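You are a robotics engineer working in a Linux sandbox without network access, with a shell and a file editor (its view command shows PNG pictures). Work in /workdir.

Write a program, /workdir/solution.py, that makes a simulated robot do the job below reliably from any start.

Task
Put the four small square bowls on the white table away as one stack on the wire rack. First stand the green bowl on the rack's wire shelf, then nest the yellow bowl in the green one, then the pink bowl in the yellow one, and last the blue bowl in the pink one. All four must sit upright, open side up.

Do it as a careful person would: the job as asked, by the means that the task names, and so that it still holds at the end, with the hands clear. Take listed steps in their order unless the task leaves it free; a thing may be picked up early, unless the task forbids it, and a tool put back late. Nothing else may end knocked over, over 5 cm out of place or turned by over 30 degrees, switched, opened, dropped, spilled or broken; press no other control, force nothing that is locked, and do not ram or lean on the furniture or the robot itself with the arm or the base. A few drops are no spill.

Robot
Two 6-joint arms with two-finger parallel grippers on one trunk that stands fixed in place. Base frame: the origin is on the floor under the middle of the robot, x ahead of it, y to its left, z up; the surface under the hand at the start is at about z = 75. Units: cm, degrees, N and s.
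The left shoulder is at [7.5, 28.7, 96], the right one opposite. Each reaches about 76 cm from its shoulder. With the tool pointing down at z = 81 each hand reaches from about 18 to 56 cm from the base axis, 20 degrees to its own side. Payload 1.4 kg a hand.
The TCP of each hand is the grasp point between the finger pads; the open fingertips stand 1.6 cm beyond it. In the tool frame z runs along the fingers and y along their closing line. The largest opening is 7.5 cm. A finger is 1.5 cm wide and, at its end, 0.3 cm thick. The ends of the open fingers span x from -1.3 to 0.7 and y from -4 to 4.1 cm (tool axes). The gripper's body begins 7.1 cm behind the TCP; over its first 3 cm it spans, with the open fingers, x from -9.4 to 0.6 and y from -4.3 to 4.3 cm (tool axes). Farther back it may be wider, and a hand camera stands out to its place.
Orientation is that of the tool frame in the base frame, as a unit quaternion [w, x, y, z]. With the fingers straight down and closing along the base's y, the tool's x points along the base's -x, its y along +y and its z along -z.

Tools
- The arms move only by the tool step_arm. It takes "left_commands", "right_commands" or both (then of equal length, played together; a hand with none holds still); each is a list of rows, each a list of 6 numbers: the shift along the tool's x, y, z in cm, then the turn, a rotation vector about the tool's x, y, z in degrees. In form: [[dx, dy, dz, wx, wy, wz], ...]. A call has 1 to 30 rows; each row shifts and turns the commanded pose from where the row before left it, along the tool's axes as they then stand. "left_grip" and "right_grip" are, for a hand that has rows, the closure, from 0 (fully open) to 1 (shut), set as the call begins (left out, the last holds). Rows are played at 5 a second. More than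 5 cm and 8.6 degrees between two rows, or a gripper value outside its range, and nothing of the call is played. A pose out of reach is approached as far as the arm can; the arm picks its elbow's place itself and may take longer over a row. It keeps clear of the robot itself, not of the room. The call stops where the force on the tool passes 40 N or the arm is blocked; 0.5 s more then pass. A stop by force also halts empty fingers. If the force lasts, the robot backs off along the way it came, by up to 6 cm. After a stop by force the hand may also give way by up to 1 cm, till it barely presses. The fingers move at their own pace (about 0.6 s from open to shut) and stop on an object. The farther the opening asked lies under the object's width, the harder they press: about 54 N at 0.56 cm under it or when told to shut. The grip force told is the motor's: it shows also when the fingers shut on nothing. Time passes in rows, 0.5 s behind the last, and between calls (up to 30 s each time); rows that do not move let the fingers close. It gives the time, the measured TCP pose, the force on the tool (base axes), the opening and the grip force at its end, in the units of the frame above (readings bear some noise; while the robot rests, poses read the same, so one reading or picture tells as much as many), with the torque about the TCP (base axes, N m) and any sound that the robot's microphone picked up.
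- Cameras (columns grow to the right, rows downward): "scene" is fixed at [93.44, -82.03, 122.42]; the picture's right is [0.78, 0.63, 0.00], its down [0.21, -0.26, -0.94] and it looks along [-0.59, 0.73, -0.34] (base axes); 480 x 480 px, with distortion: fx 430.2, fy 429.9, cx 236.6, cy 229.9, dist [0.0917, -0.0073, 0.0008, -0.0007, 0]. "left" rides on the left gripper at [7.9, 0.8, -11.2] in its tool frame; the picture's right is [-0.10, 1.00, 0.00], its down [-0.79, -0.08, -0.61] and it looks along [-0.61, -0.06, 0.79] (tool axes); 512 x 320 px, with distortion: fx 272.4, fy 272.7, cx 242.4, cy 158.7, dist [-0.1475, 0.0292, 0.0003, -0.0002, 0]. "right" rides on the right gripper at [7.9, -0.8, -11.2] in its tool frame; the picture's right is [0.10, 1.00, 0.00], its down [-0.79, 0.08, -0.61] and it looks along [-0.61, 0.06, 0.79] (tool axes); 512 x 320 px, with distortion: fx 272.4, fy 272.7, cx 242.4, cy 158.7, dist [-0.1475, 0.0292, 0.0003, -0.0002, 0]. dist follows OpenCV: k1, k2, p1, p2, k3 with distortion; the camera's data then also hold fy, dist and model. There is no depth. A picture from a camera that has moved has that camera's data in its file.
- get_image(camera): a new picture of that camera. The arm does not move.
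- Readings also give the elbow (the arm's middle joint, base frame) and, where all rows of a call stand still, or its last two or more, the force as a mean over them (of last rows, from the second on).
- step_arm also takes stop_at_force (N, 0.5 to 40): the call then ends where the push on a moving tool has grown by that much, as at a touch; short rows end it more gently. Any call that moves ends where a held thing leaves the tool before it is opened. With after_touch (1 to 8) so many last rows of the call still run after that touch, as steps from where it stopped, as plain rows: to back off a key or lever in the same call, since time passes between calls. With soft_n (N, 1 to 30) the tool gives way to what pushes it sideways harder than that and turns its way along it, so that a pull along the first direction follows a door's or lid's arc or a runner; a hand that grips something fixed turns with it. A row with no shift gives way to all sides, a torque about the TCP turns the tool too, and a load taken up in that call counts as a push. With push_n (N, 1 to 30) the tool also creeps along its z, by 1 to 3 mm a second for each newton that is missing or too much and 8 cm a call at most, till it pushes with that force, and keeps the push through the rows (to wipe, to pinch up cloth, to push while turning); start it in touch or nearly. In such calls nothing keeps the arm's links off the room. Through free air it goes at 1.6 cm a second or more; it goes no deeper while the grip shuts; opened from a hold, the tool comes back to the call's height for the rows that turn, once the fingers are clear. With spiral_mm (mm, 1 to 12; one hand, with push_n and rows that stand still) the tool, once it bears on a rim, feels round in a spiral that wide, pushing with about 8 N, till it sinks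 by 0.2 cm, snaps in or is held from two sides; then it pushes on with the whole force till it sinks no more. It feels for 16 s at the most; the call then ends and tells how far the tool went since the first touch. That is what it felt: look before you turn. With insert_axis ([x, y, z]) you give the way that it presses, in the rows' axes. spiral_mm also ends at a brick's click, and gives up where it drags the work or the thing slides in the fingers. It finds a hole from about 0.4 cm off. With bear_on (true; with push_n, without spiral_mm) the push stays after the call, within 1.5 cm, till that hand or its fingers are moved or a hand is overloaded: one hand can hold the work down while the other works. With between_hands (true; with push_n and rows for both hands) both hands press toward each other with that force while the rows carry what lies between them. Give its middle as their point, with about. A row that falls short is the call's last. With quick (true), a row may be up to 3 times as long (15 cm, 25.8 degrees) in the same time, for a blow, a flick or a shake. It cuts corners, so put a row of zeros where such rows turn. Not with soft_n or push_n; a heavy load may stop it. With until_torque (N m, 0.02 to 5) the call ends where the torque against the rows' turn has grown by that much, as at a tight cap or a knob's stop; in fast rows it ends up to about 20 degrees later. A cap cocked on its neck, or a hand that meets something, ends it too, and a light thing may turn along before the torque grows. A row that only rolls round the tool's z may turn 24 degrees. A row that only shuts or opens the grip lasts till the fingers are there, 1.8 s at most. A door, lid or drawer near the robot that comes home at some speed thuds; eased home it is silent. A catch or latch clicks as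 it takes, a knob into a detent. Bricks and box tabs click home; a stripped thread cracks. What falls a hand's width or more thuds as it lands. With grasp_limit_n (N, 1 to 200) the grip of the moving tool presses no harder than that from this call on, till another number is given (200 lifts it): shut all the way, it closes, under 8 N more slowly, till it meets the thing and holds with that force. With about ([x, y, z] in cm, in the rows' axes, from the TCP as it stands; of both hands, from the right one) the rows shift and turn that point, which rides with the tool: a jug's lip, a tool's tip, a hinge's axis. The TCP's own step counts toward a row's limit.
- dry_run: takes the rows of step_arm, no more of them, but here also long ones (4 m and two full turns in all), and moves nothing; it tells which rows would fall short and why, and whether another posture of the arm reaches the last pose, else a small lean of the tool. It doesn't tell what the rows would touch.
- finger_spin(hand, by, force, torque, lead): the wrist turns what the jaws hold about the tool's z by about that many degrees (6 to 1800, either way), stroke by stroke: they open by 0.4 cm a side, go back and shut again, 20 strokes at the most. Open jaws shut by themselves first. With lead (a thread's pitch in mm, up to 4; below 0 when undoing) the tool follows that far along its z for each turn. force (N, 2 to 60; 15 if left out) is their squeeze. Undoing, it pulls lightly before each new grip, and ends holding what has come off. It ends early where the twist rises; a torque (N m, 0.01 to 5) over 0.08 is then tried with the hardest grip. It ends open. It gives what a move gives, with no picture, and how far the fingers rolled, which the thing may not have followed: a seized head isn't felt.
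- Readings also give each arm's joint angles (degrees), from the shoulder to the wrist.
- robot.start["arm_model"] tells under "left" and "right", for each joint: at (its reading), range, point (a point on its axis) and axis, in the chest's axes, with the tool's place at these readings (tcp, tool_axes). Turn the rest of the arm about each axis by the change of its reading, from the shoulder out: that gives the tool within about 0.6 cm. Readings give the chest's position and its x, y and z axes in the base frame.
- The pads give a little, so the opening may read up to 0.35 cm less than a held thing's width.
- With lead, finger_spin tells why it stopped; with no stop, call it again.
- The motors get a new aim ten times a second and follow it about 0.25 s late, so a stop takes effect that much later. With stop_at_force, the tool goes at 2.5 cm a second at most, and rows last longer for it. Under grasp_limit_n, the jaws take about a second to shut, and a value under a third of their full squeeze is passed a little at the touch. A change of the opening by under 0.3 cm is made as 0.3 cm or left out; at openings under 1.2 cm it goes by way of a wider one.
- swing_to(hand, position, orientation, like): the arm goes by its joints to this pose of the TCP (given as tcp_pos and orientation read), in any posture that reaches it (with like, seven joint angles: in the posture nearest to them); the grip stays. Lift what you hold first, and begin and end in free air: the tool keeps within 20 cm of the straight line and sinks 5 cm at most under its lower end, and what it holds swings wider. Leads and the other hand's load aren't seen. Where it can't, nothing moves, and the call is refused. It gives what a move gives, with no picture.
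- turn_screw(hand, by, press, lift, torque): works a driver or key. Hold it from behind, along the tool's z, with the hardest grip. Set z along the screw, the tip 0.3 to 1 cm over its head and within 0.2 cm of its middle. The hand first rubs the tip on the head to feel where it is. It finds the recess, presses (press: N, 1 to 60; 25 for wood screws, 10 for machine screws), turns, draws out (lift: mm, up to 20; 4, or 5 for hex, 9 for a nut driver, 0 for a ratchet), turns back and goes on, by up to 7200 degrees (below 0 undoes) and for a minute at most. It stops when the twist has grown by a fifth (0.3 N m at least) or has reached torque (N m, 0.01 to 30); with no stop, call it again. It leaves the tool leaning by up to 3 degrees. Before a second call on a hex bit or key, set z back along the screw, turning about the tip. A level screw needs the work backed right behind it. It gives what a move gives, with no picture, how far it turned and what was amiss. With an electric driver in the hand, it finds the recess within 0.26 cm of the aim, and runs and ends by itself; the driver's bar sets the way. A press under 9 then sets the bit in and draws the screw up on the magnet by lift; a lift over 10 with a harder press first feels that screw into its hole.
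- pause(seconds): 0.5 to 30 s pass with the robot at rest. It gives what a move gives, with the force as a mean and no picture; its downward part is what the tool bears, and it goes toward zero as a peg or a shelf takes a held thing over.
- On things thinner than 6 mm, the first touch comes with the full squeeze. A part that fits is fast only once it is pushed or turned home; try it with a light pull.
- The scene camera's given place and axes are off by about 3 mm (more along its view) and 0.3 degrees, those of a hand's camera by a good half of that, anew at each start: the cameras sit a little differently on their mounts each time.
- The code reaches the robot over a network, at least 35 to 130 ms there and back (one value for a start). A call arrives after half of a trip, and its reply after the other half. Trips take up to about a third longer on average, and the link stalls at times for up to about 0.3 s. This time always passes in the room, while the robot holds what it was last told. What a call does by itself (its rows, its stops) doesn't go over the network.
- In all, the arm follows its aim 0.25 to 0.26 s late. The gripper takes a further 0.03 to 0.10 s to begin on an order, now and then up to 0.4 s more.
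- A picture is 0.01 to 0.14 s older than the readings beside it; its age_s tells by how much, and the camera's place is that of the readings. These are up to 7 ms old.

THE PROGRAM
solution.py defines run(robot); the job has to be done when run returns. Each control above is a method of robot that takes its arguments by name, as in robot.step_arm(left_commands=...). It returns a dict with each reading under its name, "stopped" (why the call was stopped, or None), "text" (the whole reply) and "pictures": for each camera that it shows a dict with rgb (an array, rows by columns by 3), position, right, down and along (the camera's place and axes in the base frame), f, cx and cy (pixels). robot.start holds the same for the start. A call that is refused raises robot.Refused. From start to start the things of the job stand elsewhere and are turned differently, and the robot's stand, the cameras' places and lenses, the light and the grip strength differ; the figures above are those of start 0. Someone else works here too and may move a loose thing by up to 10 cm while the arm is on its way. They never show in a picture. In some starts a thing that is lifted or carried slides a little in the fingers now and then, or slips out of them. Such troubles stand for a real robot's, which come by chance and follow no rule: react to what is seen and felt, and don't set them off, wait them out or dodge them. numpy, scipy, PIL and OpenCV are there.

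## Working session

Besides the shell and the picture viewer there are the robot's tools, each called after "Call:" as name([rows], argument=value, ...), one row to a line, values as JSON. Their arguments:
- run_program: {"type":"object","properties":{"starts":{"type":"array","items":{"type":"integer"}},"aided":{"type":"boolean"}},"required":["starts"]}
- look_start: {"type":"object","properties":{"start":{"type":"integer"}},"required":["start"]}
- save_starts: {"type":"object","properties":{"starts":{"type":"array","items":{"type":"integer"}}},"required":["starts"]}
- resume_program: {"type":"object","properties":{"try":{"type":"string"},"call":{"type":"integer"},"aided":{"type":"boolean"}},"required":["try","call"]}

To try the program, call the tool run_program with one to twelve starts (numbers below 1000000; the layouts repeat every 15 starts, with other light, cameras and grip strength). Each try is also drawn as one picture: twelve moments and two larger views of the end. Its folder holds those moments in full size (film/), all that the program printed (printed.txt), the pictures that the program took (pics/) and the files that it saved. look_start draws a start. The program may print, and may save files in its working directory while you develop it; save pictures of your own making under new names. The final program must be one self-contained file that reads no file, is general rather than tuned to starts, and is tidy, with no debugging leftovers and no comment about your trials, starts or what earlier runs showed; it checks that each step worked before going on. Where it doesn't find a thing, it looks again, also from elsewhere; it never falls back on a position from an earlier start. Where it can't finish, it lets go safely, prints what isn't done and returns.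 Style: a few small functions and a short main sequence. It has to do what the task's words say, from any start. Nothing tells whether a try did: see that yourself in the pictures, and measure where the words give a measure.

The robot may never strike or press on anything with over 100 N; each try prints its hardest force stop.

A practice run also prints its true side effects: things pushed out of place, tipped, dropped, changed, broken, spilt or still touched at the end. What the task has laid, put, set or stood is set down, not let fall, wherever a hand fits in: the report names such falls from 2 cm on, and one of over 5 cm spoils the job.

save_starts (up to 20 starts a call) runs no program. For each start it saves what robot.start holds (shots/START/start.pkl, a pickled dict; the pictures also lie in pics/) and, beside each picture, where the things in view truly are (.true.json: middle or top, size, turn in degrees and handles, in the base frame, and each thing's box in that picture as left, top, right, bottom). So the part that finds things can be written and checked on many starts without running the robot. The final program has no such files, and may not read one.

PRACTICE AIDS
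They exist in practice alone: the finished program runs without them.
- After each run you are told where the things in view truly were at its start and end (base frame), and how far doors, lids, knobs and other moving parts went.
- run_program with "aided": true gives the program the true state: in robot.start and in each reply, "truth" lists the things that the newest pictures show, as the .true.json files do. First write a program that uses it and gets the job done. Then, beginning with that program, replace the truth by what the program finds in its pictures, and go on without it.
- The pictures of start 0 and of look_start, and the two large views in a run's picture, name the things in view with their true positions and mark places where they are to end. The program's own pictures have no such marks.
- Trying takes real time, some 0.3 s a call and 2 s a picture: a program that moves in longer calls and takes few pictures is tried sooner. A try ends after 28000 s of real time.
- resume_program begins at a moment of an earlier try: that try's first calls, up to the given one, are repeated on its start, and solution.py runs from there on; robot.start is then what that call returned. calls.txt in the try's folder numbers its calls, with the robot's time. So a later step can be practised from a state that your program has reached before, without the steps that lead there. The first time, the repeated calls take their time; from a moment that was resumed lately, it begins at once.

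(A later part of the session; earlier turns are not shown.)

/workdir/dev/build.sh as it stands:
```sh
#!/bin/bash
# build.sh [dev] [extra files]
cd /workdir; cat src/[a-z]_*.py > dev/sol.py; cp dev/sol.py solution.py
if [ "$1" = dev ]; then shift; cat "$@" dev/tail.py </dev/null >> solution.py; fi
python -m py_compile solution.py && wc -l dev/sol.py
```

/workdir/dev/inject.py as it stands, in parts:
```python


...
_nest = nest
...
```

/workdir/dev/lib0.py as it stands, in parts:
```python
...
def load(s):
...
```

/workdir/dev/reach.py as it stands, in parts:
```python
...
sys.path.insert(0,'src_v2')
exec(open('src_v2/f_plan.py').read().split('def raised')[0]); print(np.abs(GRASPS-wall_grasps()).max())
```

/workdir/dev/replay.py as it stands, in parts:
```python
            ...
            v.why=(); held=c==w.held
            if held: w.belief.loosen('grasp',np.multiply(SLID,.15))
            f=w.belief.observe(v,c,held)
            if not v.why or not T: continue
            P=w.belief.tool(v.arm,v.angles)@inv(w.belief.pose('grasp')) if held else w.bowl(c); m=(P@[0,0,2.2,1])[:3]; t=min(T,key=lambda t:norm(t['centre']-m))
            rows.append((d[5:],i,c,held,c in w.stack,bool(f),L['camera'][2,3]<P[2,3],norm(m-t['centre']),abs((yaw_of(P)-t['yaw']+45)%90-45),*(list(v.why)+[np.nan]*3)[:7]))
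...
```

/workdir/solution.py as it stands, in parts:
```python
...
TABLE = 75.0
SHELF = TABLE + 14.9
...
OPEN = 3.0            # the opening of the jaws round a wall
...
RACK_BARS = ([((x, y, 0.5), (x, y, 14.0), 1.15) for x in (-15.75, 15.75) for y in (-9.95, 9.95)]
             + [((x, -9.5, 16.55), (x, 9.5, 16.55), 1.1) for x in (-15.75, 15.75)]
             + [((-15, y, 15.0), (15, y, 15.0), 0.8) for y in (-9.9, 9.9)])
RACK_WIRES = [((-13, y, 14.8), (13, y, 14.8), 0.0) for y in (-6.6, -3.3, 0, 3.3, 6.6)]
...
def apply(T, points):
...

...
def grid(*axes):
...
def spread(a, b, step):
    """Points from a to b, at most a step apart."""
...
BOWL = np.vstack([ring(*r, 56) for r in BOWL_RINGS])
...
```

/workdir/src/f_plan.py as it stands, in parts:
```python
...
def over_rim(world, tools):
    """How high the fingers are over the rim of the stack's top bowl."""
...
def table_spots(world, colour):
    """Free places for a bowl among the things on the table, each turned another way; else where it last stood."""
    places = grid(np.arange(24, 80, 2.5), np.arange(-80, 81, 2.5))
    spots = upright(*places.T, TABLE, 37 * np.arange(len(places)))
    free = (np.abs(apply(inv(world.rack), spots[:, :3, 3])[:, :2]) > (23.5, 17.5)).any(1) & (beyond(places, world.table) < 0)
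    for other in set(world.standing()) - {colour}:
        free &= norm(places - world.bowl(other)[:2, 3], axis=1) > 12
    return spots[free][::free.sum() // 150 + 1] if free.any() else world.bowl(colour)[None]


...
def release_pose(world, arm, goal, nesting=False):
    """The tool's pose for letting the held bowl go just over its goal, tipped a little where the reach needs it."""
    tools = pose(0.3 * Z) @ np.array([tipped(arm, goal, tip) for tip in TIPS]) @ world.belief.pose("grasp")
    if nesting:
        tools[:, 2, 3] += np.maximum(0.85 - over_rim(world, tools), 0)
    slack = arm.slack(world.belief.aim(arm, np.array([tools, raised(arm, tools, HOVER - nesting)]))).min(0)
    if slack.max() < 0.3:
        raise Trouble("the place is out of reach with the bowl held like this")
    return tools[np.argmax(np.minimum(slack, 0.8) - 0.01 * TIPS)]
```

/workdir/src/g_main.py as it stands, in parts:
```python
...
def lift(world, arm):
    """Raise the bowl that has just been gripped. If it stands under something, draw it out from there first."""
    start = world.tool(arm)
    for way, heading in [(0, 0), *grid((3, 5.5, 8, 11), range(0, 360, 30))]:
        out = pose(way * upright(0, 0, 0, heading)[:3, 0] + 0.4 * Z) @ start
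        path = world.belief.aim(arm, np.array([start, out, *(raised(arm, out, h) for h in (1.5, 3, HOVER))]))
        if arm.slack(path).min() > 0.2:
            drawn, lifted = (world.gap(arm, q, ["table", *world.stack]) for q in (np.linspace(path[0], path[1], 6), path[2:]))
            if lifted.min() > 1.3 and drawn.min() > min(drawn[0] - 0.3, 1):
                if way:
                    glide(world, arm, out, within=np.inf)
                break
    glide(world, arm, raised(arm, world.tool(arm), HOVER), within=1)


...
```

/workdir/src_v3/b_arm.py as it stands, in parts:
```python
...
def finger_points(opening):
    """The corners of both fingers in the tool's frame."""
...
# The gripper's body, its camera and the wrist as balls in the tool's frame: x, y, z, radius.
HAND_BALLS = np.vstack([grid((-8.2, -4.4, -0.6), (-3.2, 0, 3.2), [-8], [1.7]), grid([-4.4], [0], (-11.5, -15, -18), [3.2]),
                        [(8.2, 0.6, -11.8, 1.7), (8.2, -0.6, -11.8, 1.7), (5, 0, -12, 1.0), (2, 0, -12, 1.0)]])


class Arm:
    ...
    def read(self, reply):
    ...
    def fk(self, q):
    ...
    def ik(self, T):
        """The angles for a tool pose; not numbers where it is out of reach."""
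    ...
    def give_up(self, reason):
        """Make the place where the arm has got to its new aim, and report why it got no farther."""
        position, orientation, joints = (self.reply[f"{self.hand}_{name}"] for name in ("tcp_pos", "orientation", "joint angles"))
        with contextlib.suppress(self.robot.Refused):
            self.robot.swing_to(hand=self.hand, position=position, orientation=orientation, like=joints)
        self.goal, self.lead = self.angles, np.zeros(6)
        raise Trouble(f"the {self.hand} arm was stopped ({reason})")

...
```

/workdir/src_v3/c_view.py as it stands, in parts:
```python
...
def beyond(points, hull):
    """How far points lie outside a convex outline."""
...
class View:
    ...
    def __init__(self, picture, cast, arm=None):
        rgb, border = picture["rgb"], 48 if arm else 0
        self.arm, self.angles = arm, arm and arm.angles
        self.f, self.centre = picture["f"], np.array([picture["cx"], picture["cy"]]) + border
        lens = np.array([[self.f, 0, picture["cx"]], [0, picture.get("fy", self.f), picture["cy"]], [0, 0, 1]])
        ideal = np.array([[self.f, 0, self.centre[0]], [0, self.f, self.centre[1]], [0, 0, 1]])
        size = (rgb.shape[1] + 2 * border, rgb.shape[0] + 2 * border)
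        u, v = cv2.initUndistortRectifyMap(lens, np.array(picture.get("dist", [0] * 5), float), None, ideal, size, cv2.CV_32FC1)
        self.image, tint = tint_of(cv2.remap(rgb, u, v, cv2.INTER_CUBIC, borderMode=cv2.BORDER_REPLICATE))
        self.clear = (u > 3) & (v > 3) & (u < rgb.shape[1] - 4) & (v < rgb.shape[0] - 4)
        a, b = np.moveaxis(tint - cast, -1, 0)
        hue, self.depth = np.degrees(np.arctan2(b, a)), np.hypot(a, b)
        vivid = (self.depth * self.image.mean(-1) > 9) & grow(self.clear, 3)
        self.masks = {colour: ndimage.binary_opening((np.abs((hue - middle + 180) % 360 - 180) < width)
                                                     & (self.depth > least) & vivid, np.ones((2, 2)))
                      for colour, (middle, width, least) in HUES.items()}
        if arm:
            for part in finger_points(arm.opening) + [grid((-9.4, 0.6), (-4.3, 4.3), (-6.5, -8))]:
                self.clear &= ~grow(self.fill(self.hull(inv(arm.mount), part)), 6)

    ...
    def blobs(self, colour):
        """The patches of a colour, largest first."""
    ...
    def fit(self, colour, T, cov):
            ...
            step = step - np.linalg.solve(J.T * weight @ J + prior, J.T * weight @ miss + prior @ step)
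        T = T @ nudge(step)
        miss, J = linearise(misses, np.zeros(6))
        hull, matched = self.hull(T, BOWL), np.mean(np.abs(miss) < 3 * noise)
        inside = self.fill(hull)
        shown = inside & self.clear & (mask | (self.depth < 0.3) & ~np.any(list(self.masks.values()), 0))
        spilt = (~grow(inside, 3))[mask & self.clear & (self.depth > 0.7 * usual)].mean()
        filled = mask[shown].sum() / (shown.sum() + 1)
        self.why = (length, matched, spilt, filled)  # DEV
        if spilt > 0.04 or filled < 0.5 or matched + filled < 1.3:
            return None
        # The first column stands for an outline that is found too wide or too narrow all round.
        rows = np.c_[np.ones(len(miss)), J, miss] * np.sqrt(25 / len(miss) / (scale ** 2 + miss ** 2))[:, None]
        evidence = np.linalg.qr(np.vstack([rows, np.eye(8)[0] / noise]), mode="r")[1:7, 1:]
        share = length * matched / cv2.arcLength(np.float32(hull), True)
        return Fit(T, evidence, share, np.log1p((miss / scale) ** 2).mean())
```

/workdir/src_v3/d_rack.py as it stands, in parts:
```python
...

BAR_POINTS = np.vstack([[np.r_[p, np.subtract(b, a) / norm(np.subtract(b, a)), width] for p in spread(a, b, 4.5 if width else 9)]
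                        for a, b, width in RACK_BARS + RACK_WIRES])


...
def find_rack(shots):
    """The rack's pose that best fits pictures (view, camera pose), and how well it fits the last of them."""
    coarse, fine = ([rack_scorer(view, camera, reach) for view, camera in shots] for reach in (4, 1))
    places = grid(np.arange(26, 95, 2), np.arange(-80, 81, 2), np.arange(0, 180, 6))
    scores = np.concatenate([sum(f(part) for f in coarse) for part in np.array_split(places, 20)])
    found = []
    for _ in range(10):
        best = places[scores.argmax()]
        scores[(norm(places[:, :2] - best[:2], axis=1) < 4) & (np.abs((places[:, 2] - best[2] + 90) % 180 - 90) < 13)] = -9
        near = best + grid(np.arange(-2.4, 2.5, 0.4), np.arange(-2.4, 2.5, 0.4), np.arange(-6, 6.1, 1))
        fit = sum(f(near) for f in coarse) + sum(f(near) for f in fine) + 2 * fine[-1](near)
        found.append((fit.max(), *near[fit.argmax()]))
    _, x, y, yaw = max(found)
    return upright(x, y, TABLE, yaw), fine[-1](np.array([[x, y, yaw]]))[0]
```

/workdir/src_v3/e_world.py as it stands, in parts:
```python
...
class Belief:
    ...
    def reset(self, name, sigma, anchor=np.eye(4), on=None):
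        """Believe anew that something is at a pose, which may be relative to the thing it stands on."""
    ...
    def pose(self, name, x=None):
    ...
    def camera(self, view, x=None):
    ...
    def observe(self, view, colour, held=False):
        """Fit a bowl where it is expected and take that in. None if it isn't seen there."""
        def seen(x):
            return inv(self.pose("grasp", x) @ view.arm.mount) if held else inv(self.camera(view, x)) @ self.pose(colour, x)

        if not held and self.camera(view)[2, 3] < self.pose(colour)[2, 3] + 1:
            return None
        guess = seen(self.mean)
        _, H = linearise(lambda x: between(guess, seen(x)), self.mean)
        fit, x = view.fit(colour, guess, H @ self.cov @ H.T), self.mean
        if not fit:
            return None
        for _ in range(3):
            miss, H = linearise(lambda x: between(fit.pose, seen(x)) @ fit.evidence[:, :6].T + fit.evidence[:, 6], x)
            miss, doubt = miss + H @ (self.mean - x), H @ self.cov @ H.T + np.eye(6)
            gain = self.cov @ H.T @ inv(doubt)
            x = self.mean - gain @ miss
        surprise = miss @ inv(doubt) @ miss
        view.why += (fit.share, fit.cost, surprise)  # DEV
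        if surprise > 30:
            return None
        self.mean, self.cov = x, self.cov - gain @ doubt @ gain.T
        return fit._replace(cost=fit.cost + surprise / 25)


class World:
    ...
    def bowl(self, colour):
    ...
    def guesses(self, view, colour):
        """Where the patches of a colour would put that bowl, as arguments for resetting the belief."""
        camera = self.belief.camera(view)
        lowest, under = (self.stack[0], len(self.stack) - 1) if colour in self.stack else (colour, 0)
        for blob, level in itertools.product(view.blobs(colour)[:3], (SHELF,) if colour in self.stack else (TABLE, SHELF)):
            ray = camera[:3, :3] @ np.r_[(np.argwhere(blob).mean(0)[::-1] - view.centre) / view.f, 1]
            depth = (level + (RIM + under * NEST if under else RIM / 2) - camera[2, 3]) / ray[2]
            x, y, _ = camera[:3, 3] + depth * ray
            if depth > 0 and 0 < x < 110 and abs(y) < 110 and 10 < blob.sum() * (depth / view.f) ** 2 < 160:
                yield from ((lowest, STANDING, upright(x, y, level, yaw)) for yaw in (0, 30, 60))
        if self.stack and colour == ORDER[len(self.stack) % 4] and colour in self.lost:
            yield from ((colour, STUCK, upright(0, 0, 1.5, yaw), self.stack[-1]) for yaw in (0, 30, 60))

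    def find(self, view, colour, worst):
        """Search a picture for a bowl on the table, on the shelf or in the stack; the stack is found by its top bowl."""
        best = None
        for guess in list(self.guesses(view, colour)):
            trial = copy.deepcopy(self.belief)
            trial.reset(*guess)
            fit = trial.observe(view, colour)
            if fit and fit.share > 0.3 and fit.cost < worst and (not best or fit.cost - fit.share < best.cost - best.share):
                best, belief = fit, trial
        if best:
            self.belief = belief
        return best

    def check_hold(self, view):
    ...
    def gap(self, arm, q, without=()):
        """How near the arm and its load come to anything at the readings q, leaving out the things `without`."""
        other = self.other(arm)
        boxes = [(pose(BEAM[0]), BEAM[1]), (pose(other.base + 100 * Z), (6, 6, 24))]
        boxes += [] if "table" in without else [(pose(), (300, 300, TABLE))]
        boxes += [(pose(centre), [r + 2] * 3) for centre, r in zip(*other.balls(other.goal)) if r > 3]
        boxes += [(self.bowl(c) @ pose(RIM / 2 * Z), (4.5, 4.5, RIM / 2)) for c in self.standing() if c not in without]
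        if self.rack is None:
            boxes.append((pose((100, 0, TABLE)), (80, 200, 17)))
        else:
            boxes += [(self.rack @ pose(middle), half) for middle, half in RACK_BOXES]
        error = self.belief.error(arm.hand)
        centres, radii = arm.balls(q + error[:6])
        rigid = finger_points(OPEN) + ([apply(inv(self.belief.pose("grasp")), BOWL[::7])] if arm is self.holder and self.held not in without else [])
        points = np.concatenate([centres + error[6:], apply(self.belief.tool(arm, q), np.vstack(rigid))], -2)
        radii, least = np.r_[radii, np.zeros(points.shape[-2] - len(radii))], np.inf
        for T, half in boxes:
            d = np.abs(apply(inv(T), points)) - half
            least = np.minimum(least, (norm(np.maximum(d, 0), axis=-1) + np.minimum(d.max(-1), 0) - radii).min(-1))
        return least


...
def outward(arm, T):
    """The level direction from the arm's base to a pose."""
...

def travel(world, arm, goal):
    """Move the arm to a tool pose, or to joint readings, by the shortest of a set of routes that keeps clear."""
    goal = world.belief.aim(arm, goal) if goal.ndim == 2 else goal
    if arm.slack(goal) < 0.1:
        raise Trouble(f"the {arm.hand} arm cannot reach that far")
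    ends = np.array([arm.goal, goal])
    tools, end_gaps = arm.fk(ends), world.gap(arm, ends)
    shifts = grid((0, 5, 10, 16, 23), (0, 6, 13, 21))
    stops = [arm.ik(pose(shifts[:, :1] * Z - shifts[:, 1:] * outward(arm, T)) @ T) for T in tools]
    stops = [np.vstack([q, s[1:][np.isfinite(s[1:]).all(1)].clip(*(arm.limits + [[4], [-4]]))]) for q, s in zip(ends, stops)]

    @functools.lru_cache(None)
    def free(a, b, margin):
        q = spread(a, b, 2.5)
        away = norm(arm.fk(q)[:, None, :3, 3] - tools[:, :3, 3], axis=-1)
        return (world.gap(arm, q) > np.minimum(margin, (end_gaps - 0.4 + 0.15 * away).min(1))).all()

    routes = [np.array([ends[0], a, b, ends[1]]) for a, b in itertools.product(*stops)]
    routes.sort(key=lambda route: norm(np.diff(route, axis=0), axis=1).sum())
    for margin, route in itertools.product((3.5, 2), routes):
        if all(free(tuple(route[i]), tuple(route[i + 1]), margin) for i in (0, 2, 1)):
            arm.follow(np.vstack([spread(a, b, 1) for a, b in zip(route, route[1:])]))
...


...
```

```bash
cd /workdir; python dev/rel.py 020; python dev/marg.py 020 | cut -c1-60; grep -n 'TROUBLE\|^>>\|^<<\|LOOK\| green (' runs/020_start28/log.txt | head -70 | cut -c1-200
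```

```text
020_start63 p off [-0.04 -0.12  0.8 ] low 0.53 up [0.32 0.59 2.2 ] yaw   0 pitch  55 reach 64 | mv [ 0.  -0.1]  0 tilt 0 high -0.0 
020_start71 p off [-0.08 -0.12  0.93] low 0.56 up [0.12 0.27 2.93] yaw   0 pitch  49 reach 64 | mv [ 0.2 -0.4] -3 tilt 0 high -0.0 
020_start29 p off [-0.17 -0.32  0.67] low 0.59 up [0.2  0.21 2.34] yaw  -1 pitch  44 reach 62 | mv [ 0.5 -0.1] -2 tilt 0 high -0.0 
020_start63 b off [ 0.07 -0.21  1.23] low 0.65 up [0.22 0.19 3.24] yaw  -3 pitch  55 reach 64 | mv [0.1 0. ] -1 tilt 0 high -0.0 
020_start29 b off [-0.1  -0.34  0.78] low 0.78 up [0.19 0.34 2.26] yaw   1 pitch  48 reach 62 | mv [ 0.6 -0.1] -5 tilt 0 high -0.0 
020_start28 y off [-0.02 -0.05  0.8 ] low 0.80 up [0.08 0.43 2.64] yaw  -3 pitch  55 reach 62 | mv [0.1 0.1]  3 tilt 6 high 0.3 <<<<
020_start71 y off [0.04 0.41 0.86] low 0.86 up [0.18 0.91 2.27] yaw   2 pitch  49 reach 63 | mv [0.  0.2]  1 tilt 0 high 0.0 
020_start29 y off [ 0.05 -0.05  0.9 ] low 0.90 up [0.25 0.24 2.09] yaw   2 pitch  45 reach 61 | mv [0. 0.]  1 tilt 0 high 0.0 
020_start28 b off [ 0.09 -0.15  1.27] low 0.99 up [0.31 0.34 2.93] yaw   2 pitch  55 reach 61 | mv [ 0.1 -0. ]  0 tilt 0 high -0.0 
020_start51 y off [-0.14  0.04  1.03] low 1.03 up [-0.1   0.45  2.59] yaw  -5 pitch  55 reach 67 | mv [-0.1 -0. ] -1 tilt 0 high 0.0 
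020_start52 b off [-0.05  0.14  1.54] low 1.13 up [0.1  0.53 3.17] yaw  -3 pitch  60 reach 70 | mv [-0.1  0.1] -1 tilt 0 high -0.0 
020_start63 y off [-0.11  0.09  1.13] low 1.13 up [0.11 0.61 2.38] yaw  -4 pitch  50 reach 63 | mv [-0.1  0.1]  0 tilt 0 high 0.0 
020_start71 b off [-0.04 -0.05  1.21] low 1.21 up [0.19 0.31 2.77] yaw   4 pitch  48 reach 63 | mv [0. 0.]  1 tilt 0 high -0.0 
020_start56 b off [-0.04  0.05  1.29] low 1.29 up [0.06 0.36 2.7 ] yaw  -1 pitch  47 reach 62 | mv [0. 0.]  0 tilt 0 high -0.0 
020_start28 p off [-0.16 -0.39  1.31] low 1.31 up [-0.01  0.2   2.4 ] yaw   2 pitch  56 reach 62 | mv [-0.1  0. ]  0 tilt 0 high -0.0 
020_start56 y off [-0.01  0.02  1.31] low 1.31 up [0.3  0.4  2.51] yaw   2 pitch  49 reach 63 | mv [0. 0.]  0 tilt 0 high 0.0 
020_start66 y off [-0.02  0.03  1.34] low 1.34 up [0.11 0.56 2.45] yaw  -5 pitch  55 reach 64 | mv [-0.   0.1] -1 tilt 0 high 0.0 
020_start52 p off [-0.04  0.21  1.57] low 1.36 up [0.25 0.61 3.35] yaw   0 pitch  58 reach 69 | mv [-0.1 -0. ]  0 tilt 0 high -0.0 
020_start66 b off [ 0.   -0.07  1.37] low 1.37 up [0.15 0.38 2.6 ] yaw   0 pitch  55 reach 65 | mv [-0.1 -0. ]  1 tilt 1 high -0.0 
020_start56 p off [-0.27 -0.22  1.39] low 1.39 up [-0.17  0.09  2.42] yaw   0 pitch  49 reach 63 | mv [0.  0.1]  0 tilt 0 high -0.0 
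020_start51 p off [-0.02 -0.34  1.52] low 1.52 up [0.18 0.28 3.07] yaw   4 pitch  54 reach 68 | mv [-0.2 -0. ]  1 tilt 2 high 0.2 <<<<
020_start66 p off [-0.17 -0.28  1.52] low 1.52 up [-0.02  0.34  2.47] yaw  -4 pitch  55 reach 64 | mv [-0.3 -0. ] -1 tilt 0 high -0.0 
020_start51 b off [0.3  0.01 1.78] low 1.78 up [0.23 0.7  3.52] yaw   6 pitch  56 reach 68 | mv [0.  0.1]  2 tilt 0 high -0.0 
020_start52 y off [ 0.19 -0.13  1.86] low 1.86 up [0.23 0.22 2.97] yaw   1 pitch  56 reach 70 | mv [-0.   0.1]  0 tilt 0 high 0.0 
020_start28 slide 2 g ez0.5 y0 | y rel[-0.2  0.1  0.2] y-3 m
020_start29 slide 3 g ez0.3 y-1 | y rel[-0.3 -0.1  0.2] y2 m
020_start51 slide 5 g ez0.0 y0 | g ez-0.1 y-6 | y rel[-0.   
020_start52 slide 2 g ez0.3 y0 | y rel[-0.1 -0.2  0. ] y1 mv
020_start56 slide 3 g ez0.6 y0 | y rel[-0.2 -0.1  0.2] y2 mv
020_start63 slide 1 g ez0.3 y0 | y rel[-0.1  0.1 -0.1] y-4 m
020_start66 slide 1 g ez0.1 y1 | g ez0.4 y-1 | y rel[-0.1  0
020_start71 slide 2 g ez0.2 y0 | y rel[-0. -0.  0.] y2 mv0.2
4:>> survey
9:LOOK 0 call 6 scene ['blue', 'green', 'pink', 'yellow'] cpu 0.6 cal  
10:       green (69.16 -20.27 75.00 yaw 23.0 tilt 0.1) err [-0.24  0.34  0.  ] yaw -1.0 truetilt 0 z [75.0, 79.4] 
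21:LOOK 1 call 8 right ['blue', 'green', 'pink', 'yellow'] cpu 0.1 cal [-0.08 -0.02  0.06  1.44 -0.54  1.24 -0.25 -0.1   0.33] [ 0.01  0.01 -0.02 -0.02  0.03  0.03]
22:       green (69.29 -20.25 75.00 yaw 22.9 tilt 0.2) err [-0.12  0.36  0.  ] yaw -1.1 truetilt 0 z [75.0, 79.4] 
34:LOOK 2 call 11 left ['blue', 'pink', 'yellow'] cpu 0.1 cal [ 0.17 -0.67 -0.35 -2.21 -0.89 -2.41 -1.31  0.42  0.26] [ 0.06 -0.   -0.04 -0.04 -0.11 -0.06]
39:>> locate_rack
40:>> find_rack
41:<< find_rack ('(67.60 11.60 75.00 yaw 90.0 tilt 0.0)', 0.37) cpu 6.2
45:LOOK 3 call 13 left ['green'] cpu 0.1 cal [ 0.18 -0.67 -0.39 -2.26 -0.97 -2.25 -1.46  0.45  0.21] [ 0.04 -0.01 -0.01  0.01  0.03  0.1 ]
46:       green (69.61 -20.29 75.00 yaw 23.0 tilt 0.1) err [ 0.21  0.31 -0.  ] yaw -1.0 truetilt 0 z [75.0, 79.4] 
48:>> find_rack
49:<< find_rack ('(68.00 12.00 75.00 yaw 90.0 tilt 0.0)', 0.45) cpu 9.1
50:>> in_place green
51:<< in_place (np.False_, [-32.29, -1.61, -0.0], 0.1) cpu 0.0
52:>> shelf_spot
53:<< shelf_spot ('(65.90 6.00 89.90 yaw 90.0 tilt 0.0)', '(-6.00 2.10 14.90 yaw 0.0 tilt 0.0)') cpu 10.8
54:>> choose green
55:<< choose ('right', (array([-1., 55.]), np.int64(3)), False, 'lean 0') cpu 0.2
56:>> pick green
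62:LOOK 4 call 16 right ['green'] cpu 0.2 cal [ 0.16  0.14  0.07  1.48 -0.67  1.69  0.46 -0.29  0.38] [ 0.02 -0.01  0.01 -0.08  0.04  0.13]
63:       green (78.44 -18.86 75.00 yaw 18.2 tilt 0.3) err [0.54 0.95 0.  ] yaw 0.2 truetilt 0 z [75.0, 79.4] 
65:!! TROUBLE in pick the green bowl has moved
66:>> free_hands
69:>> locate green
74:LOOK 5 call 20 right ['blue', 'green'] cpu 0.1 cal [ 0.14  0.18  0.07  1.43 -0.74  1.7   0.44 -0.32  0.47] [-0.04  0.   -0.09 -0.09 -0.09  0.04]
75:       green (78.15 -19.45 75.00 yaw 19.1 tilt 0.2) err [ 0.25  0.35 -0.  ] yaw 1.1 truetilt 0 z [75.0, 79.4] 
78:>> in_place green
79:<< in_place (np.False_, [-31.45, -10.15, -0.0], 0.2) cpu 0.0
80:>> shelf_spot
81:<< shelf_spot ('(63.80 6.00 89.90 yaw 90.0 tilt 0.0)', '(-6.00 4.20 14.90 yaw 0.0 tilt 0.0)') cpu 14.2
82:>> choose green
83:<< choose ('right', (array([-1., 50.]), np.int64(2)), False, 'lean 30') cpu 0.2
84:>> pick green
85:!! TROUBLE in pick the right arm finds no free way
86:>> free_hands
89:>> survey
96:LOOK 6 call 24 scene ['blue', 'green', 'pink', 'yellow'] cpu 0.1 cal  
97:       green (78.14 -19.39 75.00 yaw 18.6 tilt 0.3) err [0.23 0.42 0.  ] yaw 0.6 truetilt 0 z [75.0, 79.4] 
108:LOOK 7 call 26 right ['blue', 'green', 'pink', 'yellow'] cpu 0.1 cal [ 0.18  0.15  0.1   1.41 -0.7   1.69  0.47 -0.29  0.39] [ 0.   -0.02  0.13  0.09  0.09 -0.08]
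109:       green (78.14 -19.40 75.00 yaw 18.4 tilt 0.4) err [ 0.23  0.41 -0.  ] yaw 0.4 truetilt 0 z [75.0, 79.4] 
121:LOOK 8 call 29 left ['blue', 'pink', 'yellow'] cpu 0.1 cal [ 0.15 -0.72 -0.44 -2.45 -1.11 -2.31 -1.62  0.58  0.12] [-0.01  0.04 -0.03 -0.09 -0.18 -0.17]
126:>> locate_rack
127:>> find_rack
128:<< find_rack ('(68.00 12.00 75.00 yaw 90.0 tilt 0.0)', 0.37) cpu 6.1
132:LOOK 9 call 31 left [] cpu 0.2 cal [ 0.15 -0.72 -0.44 -2.45 -1.11 -2.31 -1.62  0.58  0.12] [0. 0. 0. 0. 0. 0.]
134:>> find_rack
135:<< find_rack ('(68.00 12.00 75.00 yaw 90.0 tilt 0.0)', 0.41) cpu 7.9
136:>> in_place green
137:<< in_place (np.False_, [-31.39, -10.16, -0.02], 0.3) cpu 0.0
138:>> shelf_spot
139:<< shelf_spot ('(65.90 9.00 89.90 yaw 90.0 tilt 0.0)', '(-3.00 2.10 14.90 yaw 0.0 tilt 0.0)') cpu 12.0
140:>> choose green
141:<< choose ('right', (array([-1., 45.]), np.int64(2)), False, 'lean 30') cpu 0.2
142:>> pick green
148:LOOK 10 call 34 right ['green'] cpu 0.1 cal [ 0.18  0.29 -0.13  1.65 -0.91  1.6   0.75 -0.38  0.28] [ 0.2  -0.16  0.11  0.11  0.1  -0.02]
149:       green (78.16 -19.43 75.00 yaw 18.6 tilt 0.4) err [0.25 0.39 0.  ] yaw 0.6 truetilt 0 z [75.0, 79.4] 
154:LOOK 11 call 36 right ['green'] cpu 0.1 cal [ 0.34  0.22 -0.09  1.8  -0.77  1.74  0.78 -0.29  0.28] [ 0.24  0.01 -0.06  0.19  0.03 -0.14]
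155:       green (78.17 -19.46 75.02 yaw 19.4 tilt 0.7) err [0.25 0.35 0.02] yaw 1.4 truetilt 0 z [75.0, 79.4] 
165:LOOK 12 call 42 right ['green'] cpu 0.1 cal [ 0.34  0.22 -0.09  1.8  -0.77  1.74  0.78 -0.29  0.28] [0. 0. 0. 0. 0. 0.]
166:       green (77.65 -19.53 81.72 yaw 18.9 tilt 29.3) err [0.32 0.35 0.44] yaw 0.9 truetilt 29 z [79.0, 87.4] inhand [ 0.03 -0.1   0.08 -0.82  0.86 -0.17]
168:>> bring_over right
171:>> check_rack
175:LOOK 13 call 44 scene ['blue', 'pink', 'yellow'] cpu 0.1 cal  
181:LOOK 14 call 45 right ['green'] cpu 0.1 cal [ 0.35  0.22 -0.09  1.79 -0.78  1.74  0.79 -0.3   0.28] [0. 0. 0. 0. 0. 0.]
182:       green (64.66 8.22 95.14 yaw 89.4 tilt 8.6) err [-0.01  0.82  0.51] yaw 1.4 truetilt 9 z [93.7, 99.9] inhand [-0.05 -0.08  0.23 -1.43  0.15 -0.54]
184:>> set_down right
185:>> bring_over right
189:LOOK 15 call 47 right ['green'] cpu 0.1 cal [ 0.35  0.22 -0.09  1.79 -0.78  1.74  0.79 -0.3   0.28] [0. 0. 0. 0. 0. 0.]
190:       green (64.76 8.16 95.00 yaw 89.8 tilt 7.4) err [-0.08  0.71  0.48] yaw 0.8 truetilt 8 z [93.7, 99.7] inhand [-0.08 -0.08  0.29 -1.77  0.14 -0.75]
```

```bash
cd /workdir && for s in 63 71 29 28; do grep -B7 -A3 'settle 0.5' runs/020_start$s/log.txt | grep 'call\|settle 0.5\|truth' | grep -v LOOK | cut -c1-170 | sed 's/truth.*(\[/truth ([/' ; echo; done | head -90
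```

```text
       truth ([64.8, 1.6, 95.8], 85.0, 1)]
   call 78 left 3 rows t 212.1 tcp [65.42, 5.68, 96.92] F [-9.4, 3.0, -0.1] w 0.26 50.8  
   settle 0.5 0.32/0.4 -> 0.32/0.4 in 0 slack 2.5 lead [ 0.15  0.68  0.2  -0.62  0.37 -0.25]
   call 79 left 3 rows t 213.5 tcp [65.46, 5.66, 96.94] F [-6.1, 2.0, -0.8] w 1.54 0.0  
   call 80 left 4 rows t 214.9 tcp [64.92, 5.94, 98.17] F [-4.7, 2.8, -3.8] w 1.54 0.1  
       truth ([65.6, 1.3, 96.6], -91.0, 1)]
   call 103 left 3 rows t 243.4 tcp [65.38, 5.29, 97.29] F [5.9, -2.4, 1.6] w 0.26 50.9  
   call 104 left 1 rows t 244.2 tcp [65.2, 5.35, 97.36] F [3.7, -2.3, -1.0] w 0.26 50.5  
   call 105 left 1 rows t 244.9 tcp [65.06, 5.44, 97.56] F [6.3, -2.7, -0.1] w 0.26 50.7  
   settle 0.5 0.80/0.2 -> 0.45/0.5 in 2 slack 4.4 lead [ 0.23 -0.56 -0.2   0.52  0.12  0.02]
   call 106 left 3 rows t 246.3 tcp [65.08, 5.4, 97.65] F [2.0, -1.4, -0.5] w 1.45 0.0  
   call 107 left 4 rows t 247.7 tcp [64.36, 5.81, 98.96] F [-0.8, -0.2, -2.4] w 1.45 0.1  
       truth ([65.7, 1.5, 97.7], 176.0, 0)]
   call 124 left 3 rows t 271.0 tcp [65.36, 5.78, 98.33] F [-7.6, 2.7, -1.5] w 0.26 51.1  
   call 125 left 1 rows t 271.7 tcp [65.36, 5.79, 98.36] F [-4.6, 0.8, -2.3] w 0.26 50.8  
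   call 126 left 1 rows t 272.5 tcp [65.49, 5.83, 98.91] F [-8.4, 2.0, -1.5] w 0.26 50.4  
   settle 0.5 0.69/0.6 -> 0.18/0.4 in 2 slack 3.6 lead [ 0.02  0.9  -1.27  0.36 -0.23  0.11]
   call 127 left 3 rows t 273.9 tcp [65.57, 5.79, 99.11] F [-5.9, 1.8, -1.2] w 1.48 0.1  
   call 128 left 4 rows t 275.2 tcp [65.1, 6.0, 100.92] F [0.4, -0.9, -2.4] w 1.48 0.0  

       truth ([68.9, -11.8, 94.7], 169.0, 1)]
   call 59 right 3 rows t 127.3 tcp [67.4, -15.78, 98.03] F [-3.1, -0.8, -0.5] w 0.26 55.4  
   settle 0.5 0.38/0.5 -> 0.38/0.5 in 0 slack 4.2 lead [ 0.15  0.5   0.2  -0.2   0.25  0.25]
   call 60 right 3 rows t 128.7 tcp [67.46, -15.68, 98.07] F [-1.6, -0.1, 0.1] w 1.54 0.0  
   call 61 right 4 rows t 130.2 tcp [66.88, -15.83, 99.44] F [-4.7, -2.1, -3.9] w 1.54 0.1  
       truth ([69.4, -11.7, 96.7], -12.0, 1)]
   call 78 right 3 rows t 154.2 tcp [67.87, -15.45, 98.34] F [5.4, 0.9, 2.1] w 0.26 54.9  
   call 79 right 1 rows t 155.1 tcp [68.0, -15.72, 98.38] F [6.1, 1.7, 0.7] w 0.26 55.3  
   call 80 right 1 rows t 155.9 tcp [67.86, -15.58, 98.41] F [2.0, 1.3, -1.2] w 0.26 55.0  
   call 81 right 1 rows t 156.9 tcp [67.78, -15.63, 98.53] F [12.9, 3.2, 2.4] w 0.26 54.6  
   call 82 right 1 rows t 157.7 tcp [67.74, -15.75, 98.71] F [1.7, 0.7, -1.1] w 0.26 54.2  
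   settle 0.5 0.68/0.7 -> 0.37/0.7 in 4 slack 3.4 lead [-0.17 -0.76 -0.85  0.63 -0.23  0.05]
   call 83 right 3 rows t 159.1 tcp [67.84, -15.69, 98.88] F [5.4, 1.7, 0.3] w 1.45 0.1  
   call 84 right 4 rows t 160.8 tcp [67.32, -15.86, 100.71] F [-7.6, -1.5, -4.2] w 1.45 0.0  
       truth ([69.2, -11.8, 97.4], -101.0, 1)]
   call 105 right 3 rows t 188.9 tcp [67.97, -16.04, 99.86] F [-5.1, -0.8, -0.5] w 0.26 55.4  
   settle 0.5 0.29/0.7 -> 0.29/0.7 in 0 slack 2.5 lead [-0.39  0.57  0.2  -0.2  -0.43 -0.28]
   call 106 right 3 rows t 190.3 tcp [68.11, -16.02, 99.93] F [1.5, 1.1, 2.0] w 1.48 0.0  
   call 107 right 4 rows t 191.8 tcp [67.57, -16.19, 101.42] F [7.5, 1.4, -0.3] w 1.48 0.1  

       truth ([66.9, -12.9, 95.9], -13.0, 1)]
   call 44 right 4 rows t 100.3 tcp [66.25, -17.54, 96.8] F [-3.0, -0.1, 0.9] w 0.26 51.4  
   settle 0.5 0.34/0.8 -> 0.34/0.8 in 0 slack 3.5 lead [-0.15  0.5   0.2  -0.2  -0.25 -0.25]
   call 45 right 3 rows t 101.7 tcp [66.26, -17.64, 96.68] F [-6.7, -0.7, -1.4] w 1.55 0.1  
   call 46 right 4 rows t 103.0 tcp [65.92, -17.67, 97.99] F [-1.1, -0.1, -3.2] w 1.55 0.0  
       truth ([67.9, -13.0, 96.6], -105.0, 1)]
   call 72 right 3 rows t 153.4 tcp [66.34, -17.28, 97.4] F [5.7, 1.9, 2.0] w 0.26 50.9  
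   call 73 right 1 rows t 154.1 tcp [66.31, -17.28, 97.42] F [5.5, 1.6, 0.7] w 0.26 50.6  
   call 74 right 1 rows t 154.9 tcp [66.23, -17.28, 97.48] F [1.1, 0.6, -2.1] w 0.26 51.0  
   settle 0.5 0.61/0.8 -> 0.46/0.5 in 2 slack 3.0 lead [-0.22 -0.68 -0.04  0.08 -0.56 -0.16]
   call 75 right 3 rows t 156.2 tcp [66.38, -17.25, 97.67] F [-0.7, 0.1, -2.5] w 1.55 0.0  
   call 76 right 4 rows t 157.6 tcp [65.62, -17.5, 99.15] F [-3.5, 0.2, -3.5] w 1.55 0.3  
       truth ([67.7, -13.7, 97.7], 75.0, 2)]
   call 92 right 3 rows t 180.3 tcp [66.16, -17.92, 98.4] F [4.2, 2.3, 1.4] w 0.26 50.7  
   call 93 right 1 rows t 181.0 tcp [66.26, -17.83, 98.39] F [4.4, 0.4, 0.3] w 0.26 50.7  
   settle 0.5 0.53/0.6 -> 0.50/0.2 in 1 slack 4.2 lead [ 0.03  0.    0.15 -0.47 -0.09 -0.26]
   call 94 right 3 rows t 182.4 tcp [66.34, -17.75, 98.5] F [2.1, -0.2, 0.3] w 1.44 0.0  
   call 95 right 4 rows t 183.7 tcp [65.53, -17.92, 99.87] F [1.5, -0.3, -2.5] w 1.44 0.2  

       truth ([66.3, 8.1, 95.8], -94.0, 1)]
   call 70 left 3 rows t 202.8 tcp [66.6, 12.54, 94.74] F [5.5, -0.3, 0.7] w 0.25 60.3  
   settle 0.5 0.44/0.6 -> 0.44/0.6 in 0 slack 4.3 lead [-0.15 -0.5   0.2  -0.55 -0.25 -0.25]
   call 71 left 3 rows t 204.6 tcp [66.73, 12.53, 94.79] F [-0.8, 0.0, -1.0] w 1.46 0.1  
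   call 72 left 4 rows t 206.0 tcp [66.13, 12.68, 96.58] F [-2.0, 0.9, -2.3] w 1.46 0.1  
       truth ([66.2, 8.3, 97.0], -177.0, 0)]
   call 88 left 3 rows t 228.4 tcp [66.4, 12.69, 96.48] F [-0.2, 0.3, 2.1] w 0.25 60.2  
   settle 0.5 0.34/0.5 -> 0.34/0.5 in 0 slack 4.6 lead [-0.02  0.5   0.2  -0.86  0.25  0.25]
   call 89 left 3 rows t 229.8 tcp [66.39, 12.62, 96.36] F [1.1, -0.9, 1.2] w 1.54 0.1  
   call 90 left 4 rows t 231.2 tcp [65.81, 12.82, 97.57] F [0.4, -0.5, -1.9] w 1.54 0.1  
       truth ([65.3, 8.4, 97.9], 4.0, 1)]
   call 107 left 3 rows t 254.0 tcp [66.26, 12.83, 96.59] F [-10.1, 2.0, -2.0] w 0.25 60.0  
   call 108 left 1 rows t 254.8 tcp [66.45, 12.84, 96.87] F [-3.2, 0.8, -1.0] w 0.25 60.3  
   settle 0.5 0.51/1.0 -> 0.19/0.4 in 1 slack 4.1 lead [ 0.17  0.3  -0.25 -0.62  0.18  0.35]
   call 109 left 3 rows t 256.1 tcp [66.63, 12.81, 97.03] F [-1.9, -0.2, -0.2] w 1.46 0.1  
   call 110 left 4 rows t 257.6 tcp [65.95, 13.05, 98.53] F [10.3, -3.0, 1.2] w 1.46 0.0  
```

```bash
cd /workdir && python dev/rel.py 012 013 019 020 >/dev/null; python - <<'EOF'
import pickle,numpy as np
R=pickle.load(open('/workdir/dev/rel.pkl','rb'))
for lo,hi in((40,50),(50,57.5),(57.5,60),(60,62.5),(62.5,64),(64,66.5),(66.5,72)):
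    for tipped in (0,1):
        r=[x for x in R if lo<=x['reach']<hi and (x['tip']>=3)==tipped]
        if r: a=np.array([[x['low'],x['off'][2],x['off'][0],x['off'][1]] for x in r]); print(lo,hi,'tip' if tipped else '   ',len(r),'mean',a.mean(0).round(2),'sd',a.std(0).round(2),'min',a[:,0].min().round(2),'max',a[:,1].max().round(2))
EOF
```

```text
40 50     9 mean [1.58 1.58 0.14 0.19] sd [0.23 0.23 0.15 0.14] min 1.34 max 1.96
50 57.5     6 mean [1.57 1.59 0.15 0.06] sd [0.16 0.13 0.14 0.11] min 1.25 max 1.73
57.5 60     15 mean [1.41 1.41 0.08 0.11] sd [0.16 0.16 0.09 0.12] min 1.13 max 1.73
60 62.5     20 mean [ 1.11  1.13 -0.08 -0.11] sd [0.29 0.28 0.12 0.2 ] min 0.59 max 1.75
62.5 64     22 mean [ 1.11  1.16 -0.04 -0.11] sd [0.29 0.24 0.1  0.21] min 0.55 max 1.67
64 66.5     19 mean [ 1.06  1.12 -0.06 -0.2 ] sd [0.32 0.27 0.09 0.14] min 0.53 max 1.6
64 66.5 tip 1 mean [1.23 1.32 0.32 0.04] sd [0. 0. 0. 0.] min 1.23 max 1.32
66.5 72     3 mean [ 1.44  1.44  0.05 -0.1 ] sd [0.31 0.31 0.18 0.17] min 1.03 max 1.78
66.5 72 tip 13 mean [1.3  1.65 0.03 0.11] sd [0.39 0.3  0.1  0.29] min 0.81 max 2.32
```

```bash
cd /workdir && python - <<'EOF'
def sub(path, a, b):
    path='src/'+path
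    s=open(path).read(); assert s.count(a)==1,(path,a); open(path,'w').write(s.replace(a,b))
sub('f_plan.py','''    """The tool's pose for letting the held bowl go just over its goal, tipped a little where the reach needs it."""
''','''    """The tool's pose for letting the held bowl go just over its goal, tipped a little where the reach needs it.

    In nesting, the outer finger has to stay over the rim below, also where the stretched arm sags under its load.
    """
''')
sub('f_plan.py','''        tools[:, 2, 3] += np.maximum(0.85 - over_rim(world, tools), 0)
''','''        sag = np.interp(norm(goal[:2, 3] - arm.base[:2]), (55, 62), (0, 0.35))
        tools[:, 2, 3] += np.maximum(0.75 + sag - over_rim(world, tools), 0)
''')
sub('c_view.py','''        self.why = (length, matched, spilt, filled)  # DEV
''','')
sub('e_world.py','''        view.why += (fit.share, fit.cost, surprise)  # DEV
''','')
sub('b_arm.py','''HAND_BALLS = np.vstack([grid((-8.2, -4.4, -0.6), (-3.2, 0, 3.2), [-8], [1.7]), grid([-4.4], [0], (-11.5, -15, -18), [3.2]),
''','''HAND_BALLS = np.vstack([grid((-8.2, -4.4, -0.6), (-3.2, 0, 3.2), [-8], [1.7]),
                        grid([-4.4], [0], (-11.5, -15, -18), [3.2]),
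''')
sub('b_arm.py','''        position, orientation, joints = (self.reply[f"{self.hand}_{name}"] for name in ("tcp_pos", "orientation", "joint angles"))
        with contextlib.suppress(self.robot.Refused):
            self.robot.swing_to(hand=self.hand, position=position, orientation=orientation, like=joints)
''','''        names = {"position": "tcp_pos", "orientation": "orientation", "like": "joint angles"}
        here = {name: self.reply[f"{self.hand}_{reading}"] for name, reading in names.items()}
        with contextlib.suppress(self.robot.Refused):
            self.robot.swing_to(hand=self.hand, **here)
''')
sub('c_view.py','''        u, v = cv2.initUndistortRectifyMap(lens, np.array(picture.get("dist", [0] * 5), float), None, ideal, size, cv2.CV_32FC1)
''','''        distortion = np.array(picture.get("dist", [0] * 5), float)
        u, v = cv2.initUndistortRectifyMap(lens, distortion, None, ideal, size, cv2.CV_32FC1)
''')
sub('d_rack.py','''BAR_POINTS = np.vstack([[np.r_[p, np.subtract(b, a) / norm(np.subtract(b, a)), width] for p in spread(a, b, 4.5 if width else 9)]
                        for a, b, width in RACK_BARS + RACK_WIRES])
''','''# Points along the rack's bars and wires: place, direction, thickness.
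BAR_POINTS = np.array([np.r_[p, np.subtract(b, a) / norm(np.subtract(b, a)), width]
                       for a, b, width in RACK_BARS + RACK_WIRES for p in spread(a, b, 4.5 if width else 9)])
''')
sub('d_rack.py','''        scores[(norm(places[:, :2] - best[:2], axis=1) < 4) & (np.abs((places[:, 2] - best[2] + 90) % 180 - 90) < 13)] = -9
''','''        turn = (places[:, 2] - best[2] + 90) % 180 - 90
        scores[(norm(places[:, :2] - best[:2], axis=1) < 4) & (np.abs(turn) < 13)] = -np.inf
''')
sub('e_world.py','''            return inv(self.pose("grasp", x) @ view.arm.mount) if held else inv(self.camera(view, x)) @ self.pose(colour, x)
''','''            if held:
                return inv(self.pose("grasp", x) @ view.arm.mount)
            return inv(self.camera(view, x)) @ self.pose(colour, x)
''')
sub('e_world.py','''        lowest, under = (self.stack[0], len(self.stack) - 1) if colour in self.stack else (colour, 0)
        for blob, level in itertools.product(view.blobs(colour)[:3], (SHELF,) if colour in self.stack else (TABLE, SHELF)):
''','''        lowest, under = (self.stack[0], len(self.stack) - 1) if colour in self.stack else (colour, 0)
        levels = (SHELF,) if colour in self.stack else (TABLE, SHELF)
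        for blob, level in itertools.product(view.blobs(colour)[:3], levels):
''')
sub('e_world.py','''        """Search a picture for a bowl on the table, on the shelf or in the stack; the stack is found by its top bowl."""
        best = None
        for guess in list(self.guesses(view, colour)):
            trial = copy.deepcopy(self.belief)
            trial.reset(*guess)
            fit = trial.observe(view, colour)
            if fit and fit.share > 0.3 and fit.cost < worst and (not best or fit.cost - fit.share < best.cost - best.share):
                best, belief = fit, trial
        if best:
            self.belief = belief
        return best
''','''        """Search a picture for a bowl on the table, on the shelf or in the stack. The stack is found by its top."""
        found = []
        for guess in self.guesses(view, colour):
            trial = copy.deepcopy(self.belief)
            trial.reset(*guess)
            fit = trial.observe(view, colour)
            if fit and fit.share > 0.3 and fit.cost < worst:
                found.append((fit, trial))
        best, self.belief = min(found, key=lambda f: f[0].cost - f[0].share, default=(None, self.belief))
        return best
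''')
sub('e_world.py','''        rigid = finger_points(OPEN) + ([apply(inv(self.belief.pose("grasp")), BOWL[::7])] if arm is self.holder and self.held not in without else [])
''','''        rigid = finger_points(OPEN)
        if arm is self.holder and self.held not in without:
            rigid.append(apply(inv(self.belief.pose("grasp")), BOWL[::7]))
''')
sub('e_world.py','''    shifts = grid((0, 5, 10, 16, 23), (0, 6, 13, 21))
    stops = [arm.ik(pose(shifts[:, :1] * Z - shifts[:, 1:] * outward(arm, T)) @ T) for T in tools]
    stops = [np.vstack([q, s[1:][np.isfinite(s[1:]).all(1)].clip(*(arm.limits + [[4], [-4]]))]) for q, s in zip(ends, stops)]
''','')
sub('e_world.py','''    routes = [np.array([ends[0], a, b, ends[1]]) for a, b in itertools.product(*stops)]
''','''    routes = [np.array([ends[0], a, b, ends[1]]) for a in detours(arm, ends[0]) for b in detours(arm, ends[1])]
''')
sub('e_world.py','''def travel(world, arm, goal):
''','''def detours(arm, q):
    """The joint readings q, and readings that hold the tool higher than that and nearer to the arm's base."""
    tool, shifts = arm.fk(q), grid((0, 5, 10, 16, 23), (0, 6, 13, 21))[1:]
    stops = arm.ik(pose(shifts[:, :1] * Z - shifts[:, 1:] * outward(arm, tool)) @ tool)
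    return np.vstack([q, stops[np.isfinite(stops).all(1)].clip(arm.limits[0] + 4, arm.limits[1] - 4)])


def travel(world, arm, goal):
''')
sub('e_world.py','''    routes = [np.array([ends[0], a, b, ends[1]]) for a in detours(arm, ends[0]) for b in detours(arm, ends[1])]
''','''    routes = [np.array([ends[0], *stops, ends[1]]) for stops in itertools.product(*(detours(arm, q) for q in ends))]
''')
sub('f_plan.py','''    free = (np.abs(apply(inv(world.rack), spots[:, :3, 3])[:, :2]) > (23.5, 17.5)).any(1) & (beyond(places, world.table) < 0)
''','''    from_rack = np.abs(apply(inv(world.rack), spots[:, :3, 3])[:, :2])
    free = (from_rack > (23.5, 17.5)).any(1) & (beyond(places, world.table) < 0)
''')
sub('g_main.py','''    start = world.tool(arm)
    for way, heading''','''    start, under = world.tool(arm), ["table", *world.stack]
    for way, heading''')
sub('g_main.py','''            drawn, lifted = (world.gap(arm, q, ["table", *world.stack]) for q in (np.linspace(path[0], path[1], 6), path[2:]))
''','''            drawn, lifted = world.gap(arm, np.linspace(path[0], path[1], 6), under), world.gap(arm, path[2:], under)
''')
EOF
dev/build.sh; awk 'length>120{print FILENAME": "FNR": "length}' src/*.py; grep -n DEV src/*.py
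python - <<'EOF'
import ast,collections,re
src=open('/workdir/solution.py').read(); t=ast.parse(src)
names=collections.Counter(re.findall(r'[A-Za-z_]\w*',src))
defs=[]
for n in ast.walk(t):
    if isinstance(n,(ast.FunctionDef,ast.ClassDef)): defs.append(n.name)
    if isinstance(n,ast.Name) and isinstance(n.ctx,ast.Store): defs.append(n.id)
    if isinstance(n,ast.Attribute) and isinstance(n.ctx,ast.Store): defs.append(n.attr)
    if isinstance(n,ast.alias): defs.append(n.asname or n.name)
print('once:',sorted({d for d in defs if names[d]<2}))
# unused locals / args
for f in ast.walk(t):
    if isinstance(f,ast.FunctionDef):
        st={n.id for n in ast.walk(f) if isinstance(n,ast.Name) and isinstance(n.ctx,ast.Store)}|{a.arg for a in f.args.args}
        ld={n.id for n in ast.walk(f) if isinstance(n,ast.Name) and isinstance(n.ctx,ast.Load)}
        if st-ld-{'_','self'}: print(f.name,st-ld)
print(sorted([(f.end_lineno-f.lineno+1,f.name) for f in ast.walk(t) if isinstance(f,ast.FunctionDef)])[-10:])
EOF
```

```text
1188 dev/sol.py
once: []
[(18, 'play'), (19, 'shelf_spot'), (20, '__init__'), (20, 'edge'), (20, 'rack_scorer'), (21, 'put_away'), (21, 'travel'), (22, 'gap'), (24, 'observe'), (39, 'fit')]
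```

```bash
cd /workdir && dev/build.sh dev dev/inject.py
```

```text
1188 dev/sol.py
```

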